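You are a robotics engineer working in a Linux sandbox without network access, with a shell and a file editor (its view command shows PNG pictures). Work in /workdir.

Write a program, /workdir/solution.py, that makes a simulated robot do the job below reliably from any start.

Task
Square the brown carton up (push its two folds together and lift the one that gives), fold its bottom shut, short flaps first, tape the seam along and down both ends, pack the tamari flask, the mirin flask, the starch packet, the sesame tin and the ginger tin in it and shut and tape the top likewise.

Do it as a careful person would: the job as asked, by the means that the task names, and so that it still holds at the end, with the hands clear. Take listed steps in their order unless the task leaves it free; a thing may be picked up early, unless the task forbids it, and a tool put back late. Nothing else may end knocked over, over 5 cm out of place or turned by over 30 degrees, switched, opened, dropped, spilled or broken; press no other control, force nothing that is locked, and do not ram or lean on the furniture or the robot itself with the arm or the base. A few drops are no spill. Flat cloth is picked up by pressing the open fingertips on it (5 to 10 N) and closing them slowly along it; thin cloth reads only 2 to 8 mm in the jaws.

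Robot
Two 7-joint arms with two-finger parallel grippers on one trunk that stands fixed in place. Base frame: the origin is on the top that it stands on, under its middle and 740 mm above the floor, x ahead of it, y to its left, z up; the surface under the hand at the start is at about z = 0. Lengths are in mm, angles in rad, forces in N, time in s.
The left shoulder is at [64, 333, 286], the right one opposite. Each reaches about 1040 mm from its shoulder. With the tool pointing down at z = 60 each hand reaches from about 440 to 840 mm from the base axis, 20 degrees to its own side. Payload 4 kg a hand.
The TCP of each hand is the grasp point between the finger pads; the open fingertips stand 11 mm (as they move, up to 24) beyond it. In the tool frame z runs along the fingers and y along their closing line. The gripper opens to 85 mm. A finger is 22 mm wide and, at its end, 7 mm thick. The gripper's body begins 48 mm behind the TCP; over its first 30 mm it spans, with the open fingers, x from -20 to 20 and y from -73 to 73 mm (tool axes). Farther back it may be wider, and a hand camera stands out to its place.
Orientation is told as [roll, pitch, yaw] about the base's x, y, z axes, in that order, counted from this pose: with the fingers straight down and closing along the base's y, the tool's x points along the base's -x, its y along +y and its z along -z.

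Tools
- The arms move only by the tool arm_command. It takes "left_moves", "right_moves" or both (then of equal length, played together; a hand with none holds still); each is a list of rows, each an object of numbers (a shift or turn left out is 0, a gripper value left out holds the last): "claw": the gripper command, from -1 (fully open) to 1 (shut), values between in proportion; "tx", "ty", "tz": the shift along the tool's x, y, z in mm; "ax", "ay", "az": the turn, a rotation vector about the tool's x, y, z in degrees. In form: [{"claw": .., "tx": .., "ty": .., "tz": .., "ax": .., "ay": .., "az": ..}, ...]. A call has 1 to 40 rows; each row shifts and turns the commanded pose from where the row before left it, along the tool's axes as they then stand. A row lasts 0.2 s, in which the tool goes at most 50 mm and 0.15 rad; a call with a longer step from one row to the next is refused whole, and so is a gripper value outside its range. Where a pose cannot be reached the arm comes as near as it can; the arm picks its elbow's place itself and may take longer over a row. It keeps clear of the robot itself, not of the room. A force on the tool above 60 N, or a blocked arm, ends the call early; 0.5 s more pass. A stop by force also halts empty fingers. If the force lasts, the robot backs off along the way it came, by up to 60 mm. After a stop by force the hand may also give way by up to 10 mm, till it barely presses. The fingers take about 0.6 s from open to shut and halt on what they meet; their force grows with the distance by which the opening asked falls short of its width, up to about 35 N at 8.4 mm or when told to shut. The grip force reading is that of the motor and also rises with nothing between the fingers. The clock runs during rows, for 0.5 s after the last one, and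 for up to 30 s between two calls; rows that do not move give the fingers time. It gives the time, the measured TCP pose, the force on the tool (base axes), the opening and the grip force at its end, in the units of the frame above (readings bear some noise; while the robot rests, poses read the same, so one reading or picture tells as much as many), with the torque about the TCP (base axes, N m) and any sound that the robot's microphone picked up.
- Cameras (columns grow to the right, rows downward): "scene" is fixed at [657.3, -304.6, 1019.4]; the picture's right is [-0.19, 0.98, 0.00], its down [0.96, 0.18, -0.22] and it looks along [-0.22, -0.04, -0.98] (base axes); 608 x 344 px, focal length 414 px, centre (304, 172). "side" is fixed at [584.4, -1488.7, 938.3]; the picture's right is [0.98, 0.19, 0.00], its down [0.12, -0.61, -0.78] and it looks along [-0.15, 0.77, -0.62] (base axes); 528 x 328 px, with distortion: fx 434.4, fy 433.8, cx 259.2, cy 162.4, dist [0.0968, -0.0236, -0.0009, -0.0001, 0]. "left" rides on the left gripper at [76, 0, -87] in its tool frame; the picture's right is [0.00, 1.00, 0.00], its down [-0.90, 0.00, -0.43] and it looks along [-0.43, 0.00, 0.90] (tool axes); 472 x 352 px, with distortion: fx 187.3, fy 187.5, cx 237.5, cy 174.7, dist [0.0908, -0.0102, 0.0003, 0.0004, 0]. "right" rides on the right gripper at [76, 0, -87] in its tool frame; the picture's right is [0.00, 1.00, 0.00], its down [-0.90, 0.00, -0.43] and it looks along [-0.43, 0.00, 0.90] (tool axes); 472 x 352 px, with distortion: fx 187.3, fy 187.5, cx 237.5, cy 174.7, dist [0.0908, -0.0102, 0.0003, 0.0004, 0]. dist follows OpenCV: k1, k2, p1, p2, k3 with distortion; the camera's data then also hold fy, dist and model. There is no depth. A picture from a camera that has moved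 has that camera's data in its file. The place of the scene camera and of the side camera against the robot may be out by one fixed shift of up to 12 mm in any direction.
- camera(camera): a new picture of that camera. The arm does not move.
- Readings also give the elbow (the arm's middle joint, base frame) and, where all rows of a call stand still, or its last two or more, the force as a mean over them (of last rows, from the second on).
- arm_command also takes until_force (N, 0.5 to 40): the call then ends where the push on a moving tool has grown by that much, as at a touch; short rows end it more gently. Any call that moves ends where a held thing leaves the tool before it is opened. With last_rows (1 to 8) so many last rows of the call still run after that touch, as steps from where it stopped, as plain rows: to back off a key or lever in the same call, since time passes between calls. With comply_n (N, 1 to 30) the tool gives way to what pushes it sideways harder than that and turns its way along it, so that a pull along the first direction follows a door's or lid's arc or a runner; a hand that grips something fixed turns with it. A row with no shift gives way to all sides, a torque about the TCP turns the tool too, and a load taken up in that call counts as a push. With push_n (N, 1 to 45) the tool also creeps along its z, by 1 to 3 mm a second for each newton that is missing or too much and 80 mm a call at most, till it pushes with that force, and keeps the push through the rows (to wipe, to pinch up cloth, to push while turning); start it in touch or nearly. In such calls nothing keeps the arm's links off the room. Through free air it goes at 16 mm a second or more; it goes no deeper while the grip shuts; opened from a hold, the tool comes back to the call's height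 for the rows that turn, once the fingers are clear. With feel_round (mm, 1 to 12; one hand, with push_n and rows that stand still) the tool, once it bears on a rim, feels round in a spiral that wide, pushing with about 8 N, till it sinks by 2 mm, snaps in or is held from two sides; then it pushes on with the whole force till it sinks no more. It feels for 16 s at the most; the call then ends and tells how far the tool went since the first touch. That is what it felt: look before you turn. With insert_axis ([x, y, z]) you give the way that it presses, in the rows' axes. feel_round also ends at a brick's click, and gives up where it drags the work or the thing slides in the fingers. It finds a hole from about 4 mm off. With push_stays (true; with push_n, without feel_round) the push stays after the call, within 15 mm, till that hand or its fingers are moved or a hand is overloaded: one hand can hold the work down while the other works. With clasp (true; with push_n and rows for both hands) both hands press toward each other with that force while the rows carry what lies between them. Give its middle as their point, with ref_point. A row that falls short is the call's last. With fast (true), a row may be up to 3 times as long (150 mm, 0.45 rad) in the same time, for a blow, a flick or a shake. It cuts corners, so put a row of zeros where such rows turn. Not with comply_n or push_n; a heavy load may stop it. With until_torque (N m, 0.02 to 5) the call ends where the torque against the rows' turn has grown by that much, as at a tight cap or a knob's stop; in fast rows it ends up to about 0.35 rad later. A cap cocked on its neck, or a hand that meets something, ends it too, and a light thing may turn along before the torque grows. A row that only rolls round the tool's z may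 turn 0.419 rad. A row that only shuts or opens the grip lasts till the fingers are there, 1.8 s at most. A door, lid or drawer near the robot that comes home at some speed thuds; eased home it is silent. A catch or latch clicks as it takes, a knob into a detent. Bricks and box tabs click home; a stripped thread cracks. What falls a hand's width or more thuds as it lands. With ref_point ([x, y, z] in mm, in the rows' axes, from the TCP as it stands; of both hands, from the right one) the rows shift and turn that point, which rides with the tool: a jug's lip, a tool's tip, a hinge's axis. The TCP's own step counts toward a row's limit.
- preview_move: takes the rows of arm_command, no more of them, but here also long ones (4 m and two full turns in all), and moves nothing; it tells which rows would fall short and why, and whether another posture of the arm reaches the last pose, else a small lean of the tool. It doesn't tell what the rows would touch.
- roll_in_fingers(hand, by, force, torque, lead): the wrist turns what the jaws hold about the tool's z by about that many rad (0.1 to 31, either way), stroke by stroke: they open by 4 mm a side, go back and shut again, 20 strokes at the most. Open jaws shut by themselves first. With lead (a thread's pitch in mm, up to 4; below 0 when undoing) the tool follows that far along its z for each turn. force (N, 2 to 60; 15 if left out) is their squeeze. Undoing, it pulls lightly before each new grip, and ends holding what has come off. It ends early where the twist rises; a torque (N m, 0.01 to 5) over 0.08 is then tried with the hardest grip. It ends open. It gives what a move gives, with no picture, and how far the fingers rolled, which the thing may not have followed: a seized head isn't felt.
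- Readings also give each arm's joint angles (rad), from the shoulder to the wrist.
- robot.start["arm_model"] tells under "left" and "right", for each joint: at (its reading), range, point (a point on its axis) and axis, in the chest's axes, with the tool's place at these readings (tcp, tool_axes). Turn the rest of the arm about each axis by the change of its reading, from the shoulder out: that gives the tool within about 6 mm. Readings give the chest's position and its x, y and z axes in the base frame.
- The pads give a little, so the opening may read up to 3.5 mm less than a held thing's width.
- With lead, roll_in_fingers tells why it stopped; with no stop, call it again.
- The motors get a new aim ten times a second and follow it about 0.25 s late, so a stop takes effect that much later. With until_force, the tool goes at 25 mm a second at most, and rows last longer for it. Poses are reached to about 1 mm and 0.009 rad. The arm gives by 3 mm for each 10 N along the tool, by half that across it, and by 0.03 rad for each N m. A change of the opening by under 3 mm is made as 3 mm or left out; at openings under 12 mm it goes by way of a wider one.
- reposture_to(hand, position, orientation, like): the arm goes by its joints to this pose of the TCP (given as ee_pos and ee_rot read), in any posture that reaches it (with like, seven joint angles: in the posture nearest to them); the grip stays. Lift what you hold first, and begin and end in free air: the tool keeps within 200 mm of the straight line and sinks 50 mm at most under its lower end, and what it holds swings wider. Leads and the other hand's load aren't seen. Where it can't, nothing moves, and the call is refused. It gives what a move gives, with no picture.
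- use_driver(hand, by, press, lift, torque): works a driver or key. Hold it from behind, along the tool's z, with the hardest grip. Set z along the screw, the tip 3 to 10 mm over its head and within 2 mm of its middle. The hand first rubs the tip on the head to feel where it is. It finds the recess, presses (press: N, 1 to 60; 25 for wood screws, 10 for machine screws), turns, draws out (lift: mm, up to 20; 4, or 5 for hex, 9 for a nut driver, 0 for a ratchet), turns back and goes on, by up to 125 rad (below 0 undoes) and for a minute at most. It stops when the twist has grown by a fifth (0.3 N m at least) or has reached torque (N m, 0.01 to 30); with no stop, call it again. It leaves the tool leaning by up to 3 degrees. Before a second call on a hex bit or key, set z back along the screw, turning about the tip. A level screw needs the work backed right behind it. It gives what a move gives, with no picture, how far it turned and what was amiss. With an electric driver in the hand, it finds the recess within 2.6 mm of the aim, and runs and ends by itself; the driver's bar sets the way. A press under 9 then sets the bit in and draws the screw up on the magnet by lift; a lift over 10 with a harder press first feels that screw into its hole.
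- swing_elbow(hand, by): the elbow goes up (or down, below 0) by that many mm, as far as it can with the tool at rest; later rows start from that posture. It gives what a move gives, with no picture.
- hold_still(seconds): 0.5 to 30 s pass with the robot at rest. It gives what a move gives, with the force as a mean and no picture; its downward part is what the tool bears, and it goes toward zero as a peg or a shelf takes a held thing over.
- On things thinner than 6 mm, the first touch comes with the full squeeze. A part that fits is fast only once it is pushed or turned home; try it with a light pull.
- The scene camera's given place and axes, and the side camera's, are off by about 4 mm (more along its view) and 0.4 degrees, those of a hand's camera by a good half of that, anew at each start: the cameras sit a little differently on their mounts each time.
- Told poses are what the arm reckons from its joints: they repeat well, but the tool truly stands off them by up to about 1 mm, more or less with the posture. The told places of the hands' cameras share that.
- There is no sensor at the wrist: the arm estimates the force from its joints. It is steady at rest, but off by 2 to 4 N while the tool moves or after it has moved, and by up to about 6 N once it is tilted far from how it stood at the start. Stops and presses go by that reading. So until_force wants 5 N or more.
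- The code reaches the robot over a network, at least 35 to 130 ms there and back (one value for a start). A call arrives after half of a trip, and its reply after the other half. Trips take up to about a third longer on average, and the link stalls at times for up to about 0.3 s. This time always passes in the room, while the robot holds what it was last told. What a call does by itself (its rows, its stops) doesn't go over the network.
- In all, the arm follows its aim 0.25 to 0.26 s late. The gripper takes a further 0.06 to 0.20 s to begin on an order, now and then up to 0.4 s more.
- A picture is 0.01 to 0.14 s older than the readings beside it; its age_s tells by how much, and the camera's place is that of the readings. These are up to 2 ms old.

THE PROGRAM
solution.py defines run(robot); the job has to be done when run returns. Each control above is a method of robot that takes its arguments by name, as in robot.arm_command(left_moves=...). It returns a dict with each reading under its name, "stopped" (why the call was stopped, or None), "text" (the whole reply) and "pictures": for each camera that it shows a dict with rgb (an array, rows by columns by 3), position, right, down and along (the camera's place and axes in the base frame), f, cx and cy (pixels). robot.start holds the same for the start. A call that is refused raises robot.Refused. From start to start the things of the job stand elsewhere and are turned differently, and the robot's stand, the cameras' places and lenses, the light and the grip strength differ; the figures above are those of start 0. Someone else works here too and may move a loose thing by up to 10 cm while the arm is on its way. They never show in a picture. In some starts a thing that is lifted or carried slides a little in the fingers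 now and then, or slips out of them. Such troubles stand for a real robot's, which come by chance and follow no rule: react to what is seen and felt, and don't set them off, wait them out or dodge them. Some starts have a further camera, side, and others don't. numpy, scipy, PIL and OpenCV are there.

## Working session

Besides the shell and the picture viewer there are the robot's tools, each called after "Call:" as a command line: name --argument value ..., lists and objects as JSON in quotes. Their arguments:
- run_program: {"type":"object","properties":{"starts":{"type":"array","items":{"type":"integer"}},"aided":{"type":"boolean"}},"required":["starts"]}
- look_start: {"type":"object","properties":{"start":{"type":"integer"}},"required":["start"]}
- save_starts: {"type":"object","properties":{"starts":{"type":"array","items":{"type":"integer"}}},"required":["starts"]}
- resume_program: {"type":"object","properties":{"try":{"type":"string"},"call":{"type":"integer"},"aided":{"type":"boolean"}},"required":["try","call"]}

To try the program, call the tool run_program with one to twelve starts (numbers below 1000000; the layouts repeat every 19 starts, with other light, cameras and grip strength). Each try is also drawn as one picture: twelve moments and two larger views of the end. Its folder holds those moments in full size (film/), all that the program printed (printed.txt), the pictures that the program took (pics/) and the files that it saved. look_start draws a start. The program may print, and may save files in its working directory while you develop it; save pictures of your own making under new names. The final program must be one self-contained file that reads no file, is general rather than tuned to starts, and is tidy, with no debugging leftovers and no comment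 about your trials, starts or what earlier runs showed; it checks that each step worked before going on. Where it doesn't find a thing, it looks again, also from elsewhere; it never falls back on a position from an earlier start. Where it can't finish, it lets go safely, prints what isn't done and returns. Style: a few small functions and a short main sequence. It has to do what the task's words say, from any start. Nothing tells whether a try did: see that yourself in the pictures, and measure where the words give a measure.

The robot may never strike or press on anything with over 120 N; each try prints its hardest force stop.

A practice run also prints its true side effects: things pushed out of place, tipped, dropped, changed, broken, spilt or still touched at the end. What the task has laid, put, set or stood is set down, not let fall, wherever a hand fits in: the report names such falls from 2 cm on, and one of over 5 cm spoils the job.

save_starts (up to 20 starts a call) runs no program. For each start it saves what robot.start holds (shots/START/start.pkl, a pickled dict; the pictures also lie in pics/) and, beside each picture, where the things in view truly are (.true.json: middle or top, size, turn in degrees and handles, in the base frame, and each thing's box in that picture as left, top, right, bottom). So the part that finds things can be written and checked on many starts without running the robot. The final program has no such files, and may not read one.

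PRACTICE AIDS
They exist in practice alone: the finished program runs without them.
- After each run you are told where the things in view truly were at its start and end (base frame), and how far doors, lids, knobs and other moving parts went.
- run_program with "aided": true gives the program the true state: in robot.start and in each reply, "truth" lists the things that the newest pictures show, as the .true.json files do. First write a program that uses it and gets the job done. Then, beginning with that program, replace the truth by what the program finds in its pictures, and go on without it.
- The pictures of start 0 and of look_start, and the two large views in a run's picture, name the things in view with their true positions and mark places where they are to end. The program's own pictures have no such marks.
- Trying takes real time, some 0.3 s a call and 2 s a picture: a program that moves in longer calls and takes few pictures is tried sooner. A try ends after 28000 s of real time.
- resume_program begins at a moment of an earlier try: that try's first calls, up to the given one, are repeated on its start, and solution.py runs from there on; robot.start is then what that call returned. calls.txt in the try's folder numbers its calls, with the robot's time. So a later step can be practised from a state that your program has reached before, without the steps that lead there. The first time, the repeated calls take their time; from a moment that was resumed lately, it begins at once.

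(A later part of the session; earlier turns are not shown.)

```bash
cd /workdir && cat src/b_vision.py && cat dev.py && cat dry.py && cat solution.py && cat lg.sh ev.sh
```

```text
# ---------------------------------------------------------------- seeing

def tones(rgb):
    """Lightness and two colour differences; exposure and colour cast only add constants to them."""
    mix = np.float32([[.15, 1, 0], [.3, -1, -1], [.05, 0, 1]])
    return np.log(np.asarray(rgb, np.float32) + 15) @ mix


def blur(image, sigma):
    return cv2.GaussianBlur(image, (0, 0), sigma)


class View:
    """A picture, read at points of the room."""

    def __init__(self, picture, hands=(), mount=0):
        self.picture, self.layers = picture, {}
        axes = np.column_stack([picture[axis] for axis in ('right', 'down', 'along')])
        self.frame = BASE @ pose(picture['position'], axes) @ shift(mount)
        self.eye = self.frame[:3, 3]
        self.tones = tones(picture['rgb'])
        self.free = np.ones(self.tones.shape[:2], np.float32)
        for tool, width in hands:
            self.mask(*hand_balls(tool, width))
        slopes = blur(np.log(picture['rgb'].astype(np.float32) + 15), .7)
        gx, gy = (cv2.Sobel(slopes, -1, *order, scale=1 / 8) for order in ((1, 0), (0, 1)))
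        strength = np.sqrt((gx * gx + gy * gy).sum(axis=2) + 1e-9)
        doubled = np.dstack([(gx * gx - gy * gy).sum(axis=2), (2 * gx * gy).sum(axis=2)])
        self.edges = doubled * (self.free / strength / (blur(strength, 3) + .02))[..., None]

    def mask(self, centres, radii):
        """Blank out what these balls hide."""
        depths = at(inv(self.frame), centres)[:, 2]
        for pixel, radius, depth in zip(self.pixels(centres, pose(0)), radii, depths):
            if depth > radius + 30:
                cv2.circle(self.free, pixel.astype(int).tolist(), int((radius + 5) * self.picture['f'] / depth), 0, -1)

    def pixels(self, points, frames):
        """Columns and rows of points, for each of the frames that they may belong to."""
        picture, to_camera = self.picture, (inv(self.frame) @ frames).astype(np.float32)
        flat = np.reshape(points, (-1, 3)).astype(np.float32)
        x, y, z = np.moveaxis(to_camera[..., :3, :3] @ flat.T + to_camera[..., :3, 3:], -2, 0)
        x, y = x / np.maximum(z, 1), y / np.maximum(z, 1)
        k1, k2 = np.float32(picture.get('dist', (0, 0))[:2])
        square = np.minimum(x * x + y * y, 4)
        scale = picture['f'] * (1 + k1 * square + k2 * square ** 2)
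        pixels = np.stack([x * scale + picture['cx'], y * scale + picture['cy']], axis=-1)
        return pixels.reshape(*np.shape(frames)[:-2], *np.shape(points)[:-1], 2).astype(np.float32)

    def read(self, layer, pixels, sigma=.5):
        """A layer's values at pixels, blurred by about sigma pixels; zero outside the picture."""
        key = layer, round(2 * np.log2(max(sigma, .5)))
        if key not in self.layers:
            self.layers[key] = blur(getattr(self, layer), 2 ** (key[1] / 2))
        table = pixels.reshape(-1, pixels.shape[-2], 2)
        values = [cv2.remap(self.layers[key], table[first:first + 30000], None, cv2.INTER_LINEAR)
                  for first in range(0, len(table), 30000)]
        return np.concatenate(values).reshape(*pixels.shape[:-1], -1)

    def spread(self, frames, length):
        """How many pixels a length takes up at the frames' place."""
        return length * self.picture['f'] / np.linalg.norm(frames[:, :3, 3].mean(axis=0) - self.eye)

    def edge_fit(self, lines, frames, slack):
        """For each frame and each short line, how clearly an edge runs along it."""
        start, end = (self.pixels(lines[..., index, :], frames) for index in (0, 1))
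        dx, dy = np.moveaxis(end - start, -1, 0)
        seen = self.read('edges', (start + end) / 2, self.spread(frames, slack))
        along = seen[..., 0] * (dy * dy - dx * dx) - seen[..., 1] * 2 * dx * dy
        return np.tanh(along / (dx * dx + dy * dy + .05))

    def colour_fit(self, look, frames, slack):
        """For each frame, the correlation of the tones seen at a look's spots with its own."""
        def covariance(a, b):
            sums = [np.einsum('fs,fsc->fc', weights, values) for values in (a, b)]
            return np.einsum('fs,fsc,fsc->f', weights, a, b) - (sums[0] * sums[1]).sum(axis=1) / total

        pixels = self.pixels(look.spots, frames)
        seen = self.read('tones', pixels, self.spread(frames, slack))
        own = np.broadcast_to(look.tones, seen.shape)
        weights = self.read('free', pixels)[..., 0] * look.weights
        total = weights.sum(axis=1) + 1e-6
        contrast = covariance(own, own)
        scale = np.sqrt(np.maximum((covariance(seen, seen) + .1 * contrast) * contrast, 1e-3))
        return covariance(seen, own) / scale * np.minimum(1, 1.25 * total / look.weights.sum())


def around(reach, step, swing, notch):
    """A grid of slides and turns in the x-y plane."""
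    slides, turns = (size * np.arange(-round(span / size), round(span / size) + 1) for span, size in ((reach, step), (swing, notch)))
    frames = np.tile([turn(Z, angle) for angle in turns], (len(slides), len(slides), 1, 1, 1))
    frames[..., 0, 3], frames[..., 1, 3] = slides[:, None, None], slides[:, None]
    return frames.reshape(-1, 4, 4)


def best_frame(rate, middle, reach, step, swing, notch):
    """The best rated frame near a given one, and its rating; the leaders of each round go on to a finer one."""
    frames = middle @ around(reach, step, swing, notch)
    while True:
        ratings = rate(frames, step / 3)
        leaders = np.argsort(-ratings)[:len(frames) // 80 + 4]
        if step < .5:
            return frames[leaders[0]], ratings[leaders[0]]
        step, notch = step * .55, notch * .55
        frames = (frames[leaders, None] @ around(step, step, notch, notch)).reshape(-1, 4, 4)


def trace(corners, spacing):
    """Short lines, as pairs of points, spread along a chain of corners."""
    corners, lines = np.asarray(corners, float), []
    for a, b in zip(corners, corners[1:]):
        count = max(1, round(np.linalg.norm(b - a) / spacing))
        lines += [a + (b - a) * (index + .5) / count + np.outer([-1, 1], unit(b - a)) for index in range(count)]
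    return np.array(lines)


def mount_error(view, tool, width):
    """How far a hand's camera sits from its told place, judged by the edges of the finger pads."""
    inner = trace([(11, 0, 0), (-11, 0, 0), (-11, 0, -37)], 4)
    side = trace([(11, 2, 0), (11, 7, 0), (11, 7, -37), (11, 2, -37), (11, 2, 0)], 3)
    pad = np.vstack([inner, side]) + [0, width / 2, tip(width)]
    lines, offset = np.vstack([pad, pad * [1, -1, 1]]), 0
    for step, count in ((1, 11), (.4, 3), (.15, 3)):
        offsets = offset + step * (np.argwhere(np.ones([2 * count + 1] * 3)) - count)
        frames = tool @ np.array([shift(offset) for offset in offsets])
        ratings = view.edge_fit(lines, frames, step / 2).mean(axis=1)
        offset = offsets[ratings.argmax()]
    NOTE.append(ratings.max())
    return -offset @ CAMERA[:3, :3] * (ratings.max() > .55)


def oblong(x0, x1, y0, y1):
    return [(x0, y0), (x1, y0), (x1, y1), (x0, y1)]


def disc(x, y, radius):
    return [(x + radius * cos(angle), y + radius * sin(angle)) for angle in range(0, 360, 15)]


Look = namedtuple('Look', 'lines spots tones weights cell trust least')
GREY, LABEL, KRAFT, RED = (170, 170, 170), (205, 205, 195), (150, 115, 75), (175, 50, 50)


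def painted(cell, trust, least, *faces):
    """How a thing looks from above: faces (outline, height, colour) painted in turn over the table.

    It is sampled once a cell, trust tells how much its colours count beside its edges, and least
    is the lowest rating that counts as a find.
    """
    spots, colours, weights, lines = [], [], [], []
    for x, y in around(12 * cell, cell, 0, 1)[:, :2, 3]:
        depths = [cv2.pointPolygonTest(np.float32(outline), (x, y), True) for outline, _, _ in faces]
        layers = [(0, GREY, .25)] + [(*face[1:], 1) for face, depth in zip(faces, depths) if depth > 0]
        if max(depths) > -1.5 * cell:
            height, colour, weight = layers[-1]
            spots, colours, weights = spots + [(x, y, height)], colours + [colour], weights + [weight]
    for outline, height, _ in faces:
        spacing = min(cell, cv2.arcLength(np.float32(outline), True) / 22)
        lines.append(trace([(*corner, height) for corner in (*outline, outline[0])], spacing))
    return Look(np.vstack(lines), np.array(spots), tones(colours), np.float32(weights), cell, trust, least)


def flask(body, cap):
    neck = [(23, -13), (39, -7.5), (39, 7.5), (23, 13)]
    return painted(6.7, 1.2, 1.03, (neck, 22, body), (oblong(-54, 23.5, -16, 16), 28, body),
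                   (oblong(-44.5, 16, -11, 11), 33, LABEL), (oblong(39.5, 54, -10, 10), 22, cap))


def tin(radius, height, body):
    return painted(6, 1.2, 1.03, (disc(0, 0, radius), height, body), (oblong(-17, 17, -10, 10), height, LABEL))


LOOKS = {'tamari flask': flask((40, 30, 30), RED),
         'mirin flask': flask((180, 140, 45), LABEL),
         'starch packet': painted(8, .25, .65, (oblong(-37, 37, -21, 21), 36, (180, 140, 90))),
         'sesame tin': tin(22.5, 38, (55, 125, 90)),
         'ginger tin': tin(21.5, 40, (210, 115, 60)),
         'carton': painted(20, .5, .56, (oblong(-167, -33, -117, 117), 7, KRAFT),
                           (oblong(-27, 167, -120, 120), 13, KRAFT), (oblong(-170, 170, -48, 48), 12, KRAFT)),
         'tape gun': painted(14, .8, .85, (oblong(-150, -22, -28, -8), 42, RED), (disc(36.5, 9.5, 54), 55, (185, 120, 55)),
                             (disc(36.5, 9.5, 38), 55, RED), (disc(142, -50.5, 11.5), 55, (45, 45, 45)))}


def locate(views, name, middle, reach, swing=180):
    """The frame of a thing that lies within this reach and swing of the middle, or None."""
    def rate(frames, slack):
        return np.mean([view.edge_fit(look.lines, frames, slack).mean(axis=1)
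                        + view.colour_fit(look, frames, slack) * look.trust for view in views], axis=0)

    look = LOOKS[name]
    frame, rating = best_frame(rate, middle, reach, min(1.4 * look.cell, 20), swing, 20)
    NOTE.append(rating - look.least)
    return frame if rating > look.least else None
NOTE=[]

def locate_held_gun(view, expected):
    """The frame of the tape gun, which can slide and turn along the jaws that hold it, or None."""
    def rate(frames, slack):
        return view.edge_fit(choices, frames, slack).mean(axis=2).max(axis=1)

    hub = shift(36.5, 0, 55) @ turn(X, 90)
    rings = [[(*corner, z) for corner in disc(36.5, 9.5, radius)] for radius, z in ((54, 55), (38, 55), (14, 59))]
    lines = np.vstack([trace(ring, 15) for ring in rings] + [trace([(-22, -25, 42), (-22, -11, 42)], 2)])
    choices = np.array([at(inv(hub), lines + aside * Y) for aside in np.linspace(-5, 5, 11)])
    frame, rating = best_frame(rate, expected @ hub, 24, 3, 15, 3)
    NOTE.append(rating)
    return frame @ inv(hub) if rating > .4 else None


# The standing carton's frame lies under its middle, x along the seam. Flap angles count inward
# from upright and are listed for the sides +x, -x, +y and -y; bare is a flap's length without tape.

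Box = namedtuple('Box', 'frame top flaps bare', defaults=[72])


def panel(top, side, angle=None, length=72):
    """The corners of a flap at an angle, or without one of the wall under it."""
    distance, half, fold = (102, 70, top - 6) if side < 2 else (72, 100, top - 2)
    hinge = turn(Z, (0, 180, 90, -90)[side]) @ shift(distance, 0, fold)
    if angle is None:
        return at(hinge, [(2, y * (half + 2), z) for y, z in ((-1, 0), (-1, -fold), (1, -fold), (1, 0))])
    return at(hinge @ turn(Y, -angle), [(0, y * (half - 2), z) for y, z in ((-1, 0), (-1, length), (1, length), (1, 0))])


def in_sight(points, eye, panels):
    """Which points no panel hides from the eye."""
    free = np.ones(points.shape[:-1], bool)
    for a, b, _, d in panels:
        axes = inv(np.column_stack([b - a, d - a, unit(np.cross(b - a, d - a))]))
        source, ends = axes @ (eye - a), (points - a) @ axes.T
        hits = source + (ends - source) * source[2] / (source[2] - ends[..., 2:] + 1e-9)
        free &= (ends[..., 2] * np.sign(source[2]) > -3) | (np.abs(hits[..., :2] - .5).max(axis=-1) > .5)
    return free


def locate_box(views, expected):
    """The standing carton with the angles of its upper flaps, or None."""
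    def sighted(outlines, others):
        """The lines of some alternative outlines, and per view which of them can be seen."""
        lines = np.array([trace(outline, 15) for outline in outlines])
        shown = [in_sight(lines.mean(axis=2), at(inv(frame), view.eye), others)
                 & (view.read('free', view.pixels(lines.mean(axis=2), frame))[..., 0] > .5) for view in views]
        return lines, shown

    def support(lines, shown, frames, slack):
        return sum((view.edge_fit(lines, frames, slack) * seen).sum(axis=-1) for view, seen in zip(views, shown))

    def flap_choices(side, changes):
        others = walls + [panel(top, other, flaps[other]) for other in range(4) if other != side]
        return sighted([panel(top, side, flaps[side] + change, expected.bare) for change in changes], others)

    def rate(frames, slack):
        total = sum(support(*part, frames, slack).max(axis=1) for part in parts)
        return total / (sum(np.mean(shown, axis=1).sum() for _, shown in parts) + 20)

    frame, top, flaps = expected.frame, expected.top, list(expected.flaps)
    walls = [panel(top, side) for side in range(4)]
    for reach, step, swing, play in ((110, 11, 28, [0]), (12, 4, 6, range(-9, 10, 3)), (4, 2, 2, range(-4, 5, 2))):
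        panels = walls + [panel(top, side, flaps[side]) for side in range(4)]
        parts = [sighted([wall], panels) for wall in walls] + [flap_choices(side, play) for side in range(4)]
        frame, rating = best_frame(rate, frame, reach, step, swing, step / 2)
        for side in (2, 3) if min(flaps[2:]) > 45 else (2, 3, 0, 1):
            changes = np.arange(-90, 91, 2) - flaps[side]
            fits = support(*flap_choices(side, changes), frame[None], step / 3)[0]
            flaps[side] += changes[np.argmax(fits - np.abs(changes) / 15)]
    NOTE.append(rating)
    return expected._replace(frame=frame, flaps=tuple(flaps)) if rating > .35 else None


def is_taped(views, box):
    """Whether a strip that is redder than the card beside it covers the seam and both ends."""
    def redness(view, point):
        reds = view.read('tones', view.pixels(point + np.outer([-10, 10, -46, 46], Y), frame), 1)[:, 1]
        return reds[:2].min() - reds[2:].mean()

    def covered(point, normal):
        NOTE.append(max(redness(view, point) for view in views if (at(inv(frame), view.eye) - point) @ normal > 0))
        return any(redness(view, point) > .04 for view in views
                   if (at(inv(frame), view.eye) - point) @ normal > 0)

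    frame, top = box.frame, box.top
    seam = [covered([x, 0, top], Z) for x in range(-90, 91, 30)]  # glare may hide it here and there
    return sum(seam) >= 5 and all(covered([104 * side, 0, top - 26], side * X) for side in (1, -1))
"""logging, and the true state in place of chosen seeing functions"""
import sys, pickle, os, numpy as np, cv2, traceback
import prog as P
from prog import *
import util
np.set_printoptions(precision=1,suppress=True,linewidth=250)
WATCH={}; RUN=[]; N=[0]; LOG=[None]; BOT=[None]
def log(*a):
    print(*a,file=LOG[0],flush=True)
def where():
    f=[l for l in traceback.extract_stack() if l.filename.endswith('prog.py') and l.name not in ('call','move','go','grip','grip_both','travel','look','run','<listcomp>','feel','close_on_flap','roll','follow')]
    return f'{f[-1].name}:{f[-1].lineno}' if f else ''
def xyy(F): return None if F is None else np.array([F[0,3],F[1,3],np.degrees(np.arctan2(F[1,0],F[0,0]))])
def tframe(t,name):
    if name=='carton':
        c=t.get('brown carton inside')
        return c and BASE@spot(*c['top'][:2],c['yaw'])@shift(70,42,0)
    c=t.get('red tape gun' if name=='tape gun' else name)
    return c and BASE@spot(*c['centre'][:2],c['yaw'])
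def merged(views):
    t={}
    for v in views: t.update(v.truth)
    return t
def tbox(t,box):
    expected,top,flaps=box[:3]
    c=t.get('brown carton inside')
    if not c: return None
    y0=xyy(expected)[2]; F=spot(*at(BASE,c['top'])[:2],y0+(c['yaw']+45-y0+90)%180-90); a=list(flaps); known=[0]*4
    for n,v in t.items():
        if n.endswith('flap'):
            p=at(inv(F)@BASE,v['pivot'])
            if p[2]>top-20: i=(0 if p[0]>0 else 1) if abs(p[0])>80 else (2 if p[1]>0 else 3); a[i]=v['now']; known[i]=1
    b=box._replace(frame=F,flaps=tuple(a)); tbox.known=known; return b
def rough_gun(p):
    im=util.rect(p,inv(BASE),850,1300,-250,250,res=2,z=54).astype(float); b,g,r=im.transpose(2,0,1)
    m=((r>1.45*g)&(abs(g-b)<.22*r)&(r>90)).astype(np.uint8); d=cv2.distanceTransform(m,cv2.DIST_L2,3); i,j=np.unravel_index(d.argmax(),d.shape)
    return spot(850+2*j+10,250-2*i-38,90)
def t_search_table(views,names):
    t=merged(views); o={n:tframe(t,n) for n in names}
    if 'tape gun' in names and o['tape gun'] is None: o['tape gun']=rough_gun(views[0].picture)
    return {n:f for n,f in o.items() if f is not None}
def t_locate(views,name,frame,reach,swing=0): return tframe(merged(views),name)
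def t_locate_held_gun(view,expected):
    t=view.truth.get('red tape gun')
    if not t: return None
    tool=expected@GUN_GRASP; return tool@inv(t_gun_grasp(view,tool))
def t_locate_box(views,expected): return tbox(merged(views),expected)
def gun_hand(x,z,a): return shift(x,-17,z)@turn(Y,-a)@DOWN
def t_gun_grasp(view,tool):
    t=view.truth.get('red tape gun')
    if not t: return GUN_GRASP
    c,k=at(inv(tool)@BASE,[t['centre'],t['handles'][0]]); d=c-k; a=np.degrees(np.arctan2(d[2],d[0])); e=-at(gun_hand(0,0,a),c); return gun_hand(e[0],e[2]+29,a)
def t_is_taped(*a): return True
def t_is_inside(*a): return True
def brief(r):
    if isinstance(r,dict): return {k:brief(v) for k,v in r.items()}
    if isinstance(r,Box): return f'{xyy(r.frame)} {np.round(r.flaps)}'
    if isinstance(r,np.ndarray) and r.shape==(4,4): return f'{xyy(r)}' if abs(r[2,2]-1)<1e-6 else f'{r[:3,3]} a{np.degrees(np.arctan2(r[0,2],-r[2,2])):.1f}'
    return r
def carton(t):
    c=t.get('brown carton')
    return '' if not c else f"[{at(BASE,c['centre'])} yaw {c['yaw']+45} tilt {c['tilt']} "+' '.join(''.join(w[0] for w in n.split()[2:])+'=%.0f'%v['now'] for n,v in sorted(t.items()) if 'now' in v and 'carton' in n)+']'
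SEE=('locate','locate_box','locate_held_gun','is_taped')
def plain(a):
    if isinstance(a,P.View): return dict(picture=a.picture,truth=a.truth,camera=a.name,hands=a.hands,mount=a.mount)
    if isinstance(a,Box): return dict(box=tuple(a))
    return [plain(x) for x in a] if isinstance(a,list) else a
def install(truthful=SEE):
    if hasattr(P,'_orig'): return
    P._orig=1; LOG[0]=open('log.txt','w'); os.makedirs('see',exist_ok=True)
    call=Bot.call
    def logged(s,control,**k):
        BOT[0]=s; w=where()
        try: r=call(s,control,**k)
        except Trouble as e: log(w,'TROUBLE',e); raise
        hs=[h for h in HANDS if h+'_moves' in k or k.get('hand')==h]; st=s.state; N[0]+=1
        log(f"#{N[0]} {st['t']:.0f}s {w}",*[f"{h[0].upper()}{s.tool(h)[:3,3].round()} e{gap(s.tool(h),s.goal[h])[0]:.0f} F{s.force(h)} w{s.width(h):.1f}" for h in hs],*[l for l in st['text'].split('\n') if l.startswith('heard')],r or '')
        if r: print(f"#{N[0]}",w,r)
        if w.split(':')[0] in WATCH and control=='arm_command':
            v=s.look(WATCH[w.split(':')[0]]); cv2.imwrite(f'w{N[0]-1:03d}.png',v.picture['rgb'][:,:,::-1]); log('        ',carton(v.truth))
        pickle.dump({k:v for k,v in st.items() if k!='pictures'},open('end.state','wb'))
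        return r
    Bot.call=logged
    def look(s,camera):
        r=s.robot.camera(camera=camera); N[0]+=1; hs=[(s.tool(h),s.width(h)) for h in HANDS]; v=P.View(r['pictures'][camera],hs,s.mounts.get(camera,0)); v.hands=hs; v.mount=s.mounts.get(camera,0)
        v.picture=r['pictures'][camera]; v.truth={t['name']:t for t in r.get('truth',[])}; v.name=camera; v.jaws=s.width(camera) if camera in HANDS else None; return v
    Bot.look=look
    init=Bot.__init__
    def init2(s,robot):
        if RUN:
            real=P.mount_error,P.View; P.mount_error=P.View=lambda *a:0; robot.start['pictures']={L:0,R:0,**robot.start.get('pictures',{})}
            init(s,robot); P.mount_error,P.View=real; s.mounts=pickle.load(open(f'/workdir/runs/{RUN[0]}/mounts.pkl','rb'))
        else: init(s,robot); log('   mounts',*s.mounts.values(),np.round(P.NOTE[-2:],2)*100)
        pickle.dump(s.mounts,open('mounts.pkl','wb'))
    Bot.__init__=init2
    def wrap(name):
        own=getattr(P,name,None); true=globals()['t_'+name]
        def f(*a):
            w=where(); views=a[0] if isinstance(a[0],list) else [a[0]]; t=merged(views)
            r=(true if name in truthful else own)(*a)
            pickle.dump(dict(fn=name,where=w,args=[plain(x) for x in a],result=plain(r)),open(f'see/{N[0]:03d}_{name}.pkl','wb'))
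            T=true(*a) if t else None; note='q%.2f'%P.NOTE[-1] if name not in truthful and hasattr(P,'NOTE') else ''
            if name=='locate_held_gun': tool=a[1]@GUN_GRASP; o=[g is not None and brief(inv(g)@tool) for g in (r,T)]
            elif name=='locate_box': o=[brief(r),T and r and f'err {xyy(inv(T.frame)@r.frame)} {np.round(np.subtract(r.flaps,T.flaps)*tbox.known)}',carton(t)]
            elif name=='locate': o=[a[1],brief(r),T is not None and r is not None and f'err {xyy(inv(T)@r)}',carton(t) if a[1]=='carton' else '']
            else: o=[np.round(np.multiply(P.NOTE[-9:],100)),r,carton(t)]
            log(f'   #{N[0]} {w} {name}',note,*o)
            if w.startswith('put') and name=='locate': F=BOT[0].box.frame; log('      ',[(n[:3],at(inv(F)@BASE,t[n]['centre']).round().tolist(),t[n].get('tilt')) for n in GOODS if n in t and np.abs(at(inv(F)@BASE,t[n]['centre'])).max()<110])
            return r
        setattr(P,name,f)
    for n in SEE: wrap(n)
    def chk(good,complaint):
        if not good: log('TROUBLE',where(),complaint); raise Trouble(complaint)
    P.check=chk
def go(robot,main=None,truthful=()):
    install(truthful)
    try: (main or P.run)(robot); print('done')
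    except Trouble as e: w=[f'{l.name}:{l.lineno}' for l in traceback.extract_tb(e.__traceback__) if l.filename.endswith('prog.py')]; print('TROUBLE',e,w); log('TROUBLE',e,w)
"""dry.py layouts...: the whole program on the fake robot"""
import sys,os,pickle,traceback,numpy as np
import plan, util, prog as P, dev
from prog import *
from plan import Fake,boxdist,balls,bb,clear,jmargin,tab
[plan.FIXED.pop(k) for k in ('goods','leaflet','leaflet2')]
os.makedirs('/tmp/dry',exist_ok=True); os.chdir('/tmp/dry')
W={}; LIM=float(os.environ.get('LIM',12))
class F2(Fake):
    def check(s,hands):
        b=W['bot']
        for h in hands:
            if h=='right': plan.HELD[h]=None if not b or b.carrying!='tape gun' else np.c_[at(inv(GUN_GRASP),plan.GUN[:,:3]+29*Z),plan.GUN[:,3]]
            c=clear(h,s.q[h],s.w[h]); c['joint']=jmargin(h,s.q[h])*100; c.pop('table') if b and b.carrying=='tape gun' else 0
            c['arms']=bb(*[np.vstack(balls(k,s.q[k],s.w[k])) for k in HANDS])
            A=np.vstack(balls(h,s.q[h],s.w[h])); A=A[A[:,3]>(0 if s.trav else 20)]; Pt=tab(A[:,:3])
            for n,f in W['things'].items():
                if n in GOODS and (not b or b.carrying!=n): z=np.array(GOODS[n].size); c[n[:3]]=(boxdist(at(inv(f),Pt),-z*[.5,.5,0],z*[.5,.5,1])-A[:,3]).min()
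            AA=np.vstack(balls(h,s.q[h],s.w[h])); z=np.array(BACK_OF_TABLE[1]); c['leaflet']=(boxdist(at(inv(BACK_OF_TABLE[0]),tab(AA[:,:3])),-z*[.5,.5,0],z*[.5,.5,1])-AA[:,3]).min()
            if W.get('box') and s.trav:
                F,top,fl,_=W['box']; Q=at(inv(F),Pt); d=[boxdist(Q,np.array([-104,-74,0]),np.array([104,74,top]))]
                for i,a in enumerate(fl):
                    G=turn(Z,(0,180,90,-90)[i])@shift(102 if i<2 else 72,0,top-2)@turn(Y,-a); hw=70 if i<2 else 100
                    d.append(boxdist(at(inv(G),Q),np.array([-2,-hw,0]),np.array([2,hw,72])))
                c['box']=(np.min(d,axis=0)-A[:,3]).min()+8
            for k,v in c.items():
                if v<s.worst.get((h,k),(LIM,))[0]: s.worst[h,k]=(v,s.q[h].round(2).tolist())
    def report(s):
        if s.worst: W['msgs'].append(f'{s.n} {dev.where()} '+'; '.join(f'{h[0]}.{k} {v[0]:.0f}'+(f' {v[1]}' if k=='joint' else '') for (h,k),v in s.worst.items()))
        s.worst={}; s.n+=1; s.log.append((dict(s.q),dict(s.w)))
    def arm_command(s,**k): s.trav=False; return Fake.arm_command(s,**k)
    def reposture_to(s,**k): s.trav=True; return Fake.reposture_to(s,**k)
oi=Bot.__init__
def init(s,r): oi(s,r); W['bot']=s
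Bot.__init__=init; Bot.look=lambda s,c:None
oc=P.check
P.check=lambda g,c: None if 'finger' in str(c) else oc(g,c)
P.locate=lambda v,n,f,r:W['things'].pop(n) if r==30 else W['things'][n]
def lb(v,e): W['box']=e; return e
P.locate_box=lb; P.gun_grasp=lambda *a:GUN_GRASP; P.is_taped=lambda *a:True
def ins(v,n,b): W['things'].pop(n); return True
P.is_inside=ins
sg=P.slide_gun
def slide(bot,goal):
    ol=P.locate; k=[0]
    def l(v,n,f,r):
        k[0]+=1
        if k[0]==2: W['things'][n]=goal
        return W['things'][n]
    P.locate=l
    try: return sg(bot,goal)
    finally: P.locate=ol
P.slide_gun=slide
for n in ('fold_short_flaps','fold_long_flaps','splay','unsplay','turn_over'):
    pass
seen={}
for k in map(int,sys.argv[1:]):
    st=util.start(k); t=util.truth(k); f=F2(st)
    W.clear(); W.update(bot=None,msgs=[],things={n:dev.tframe(t,n) for n in ['carton',*GOODS]}); W['things']['tape gun']=dev.rough_gun(st['pictures']['scene'])
    print('== layout',k,'gun',dev.xyy(W['things']['tape gun']))
    try: P.run(f)
    except Exception as e: print('ERR',repr(e),[f'{l.name}:{l.lineno}' for l in traceback.extract_tb(e.__traceback__) if 'prog' in l.filename],{h:f.q[h].round(2).tolist() for h in HANDS})
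    for m in W['msgs']:
        key=m.split(' ',1)[1].split('[')[0]
        if key not in seen: print('  ',m)
        seen[key]=1
    pickle.dump(f.log,open('/tmp/dry/log.pkl','wb')); print('   t %.0f calls %d'%(f.t,f.n))
import sys; sys.path.insert(0,'/workdir')
import dev
def run(robot):
    dev.go(robot)
#!/bin/sh
# lg.sh run [from [to]]: compact log
sed -e 's/  */ /g' -e 's/\[ /[/g' -e 's/\. / /g' -e 's/\.\]/]/g' -e 's/ [lrfb]tf=-\?[01] / /g' -e 's/ [lrfb]tf=-\?[01] / /g' runs/$1*/log.txt | grep -v 'find_box:[0-9]* [LR]\[' | sed -n "${2:-1},${3:-\$}p"
#!/bin/sh
# ev.sh run [from [to]]: events only
./lg.sh "$@" | grep -v '^#.* e[0-3] F[^s]*$' | sed -e 's/ tilt 90//' -e 's/ tilt 0//' | cut -c1-${W:-200}
```

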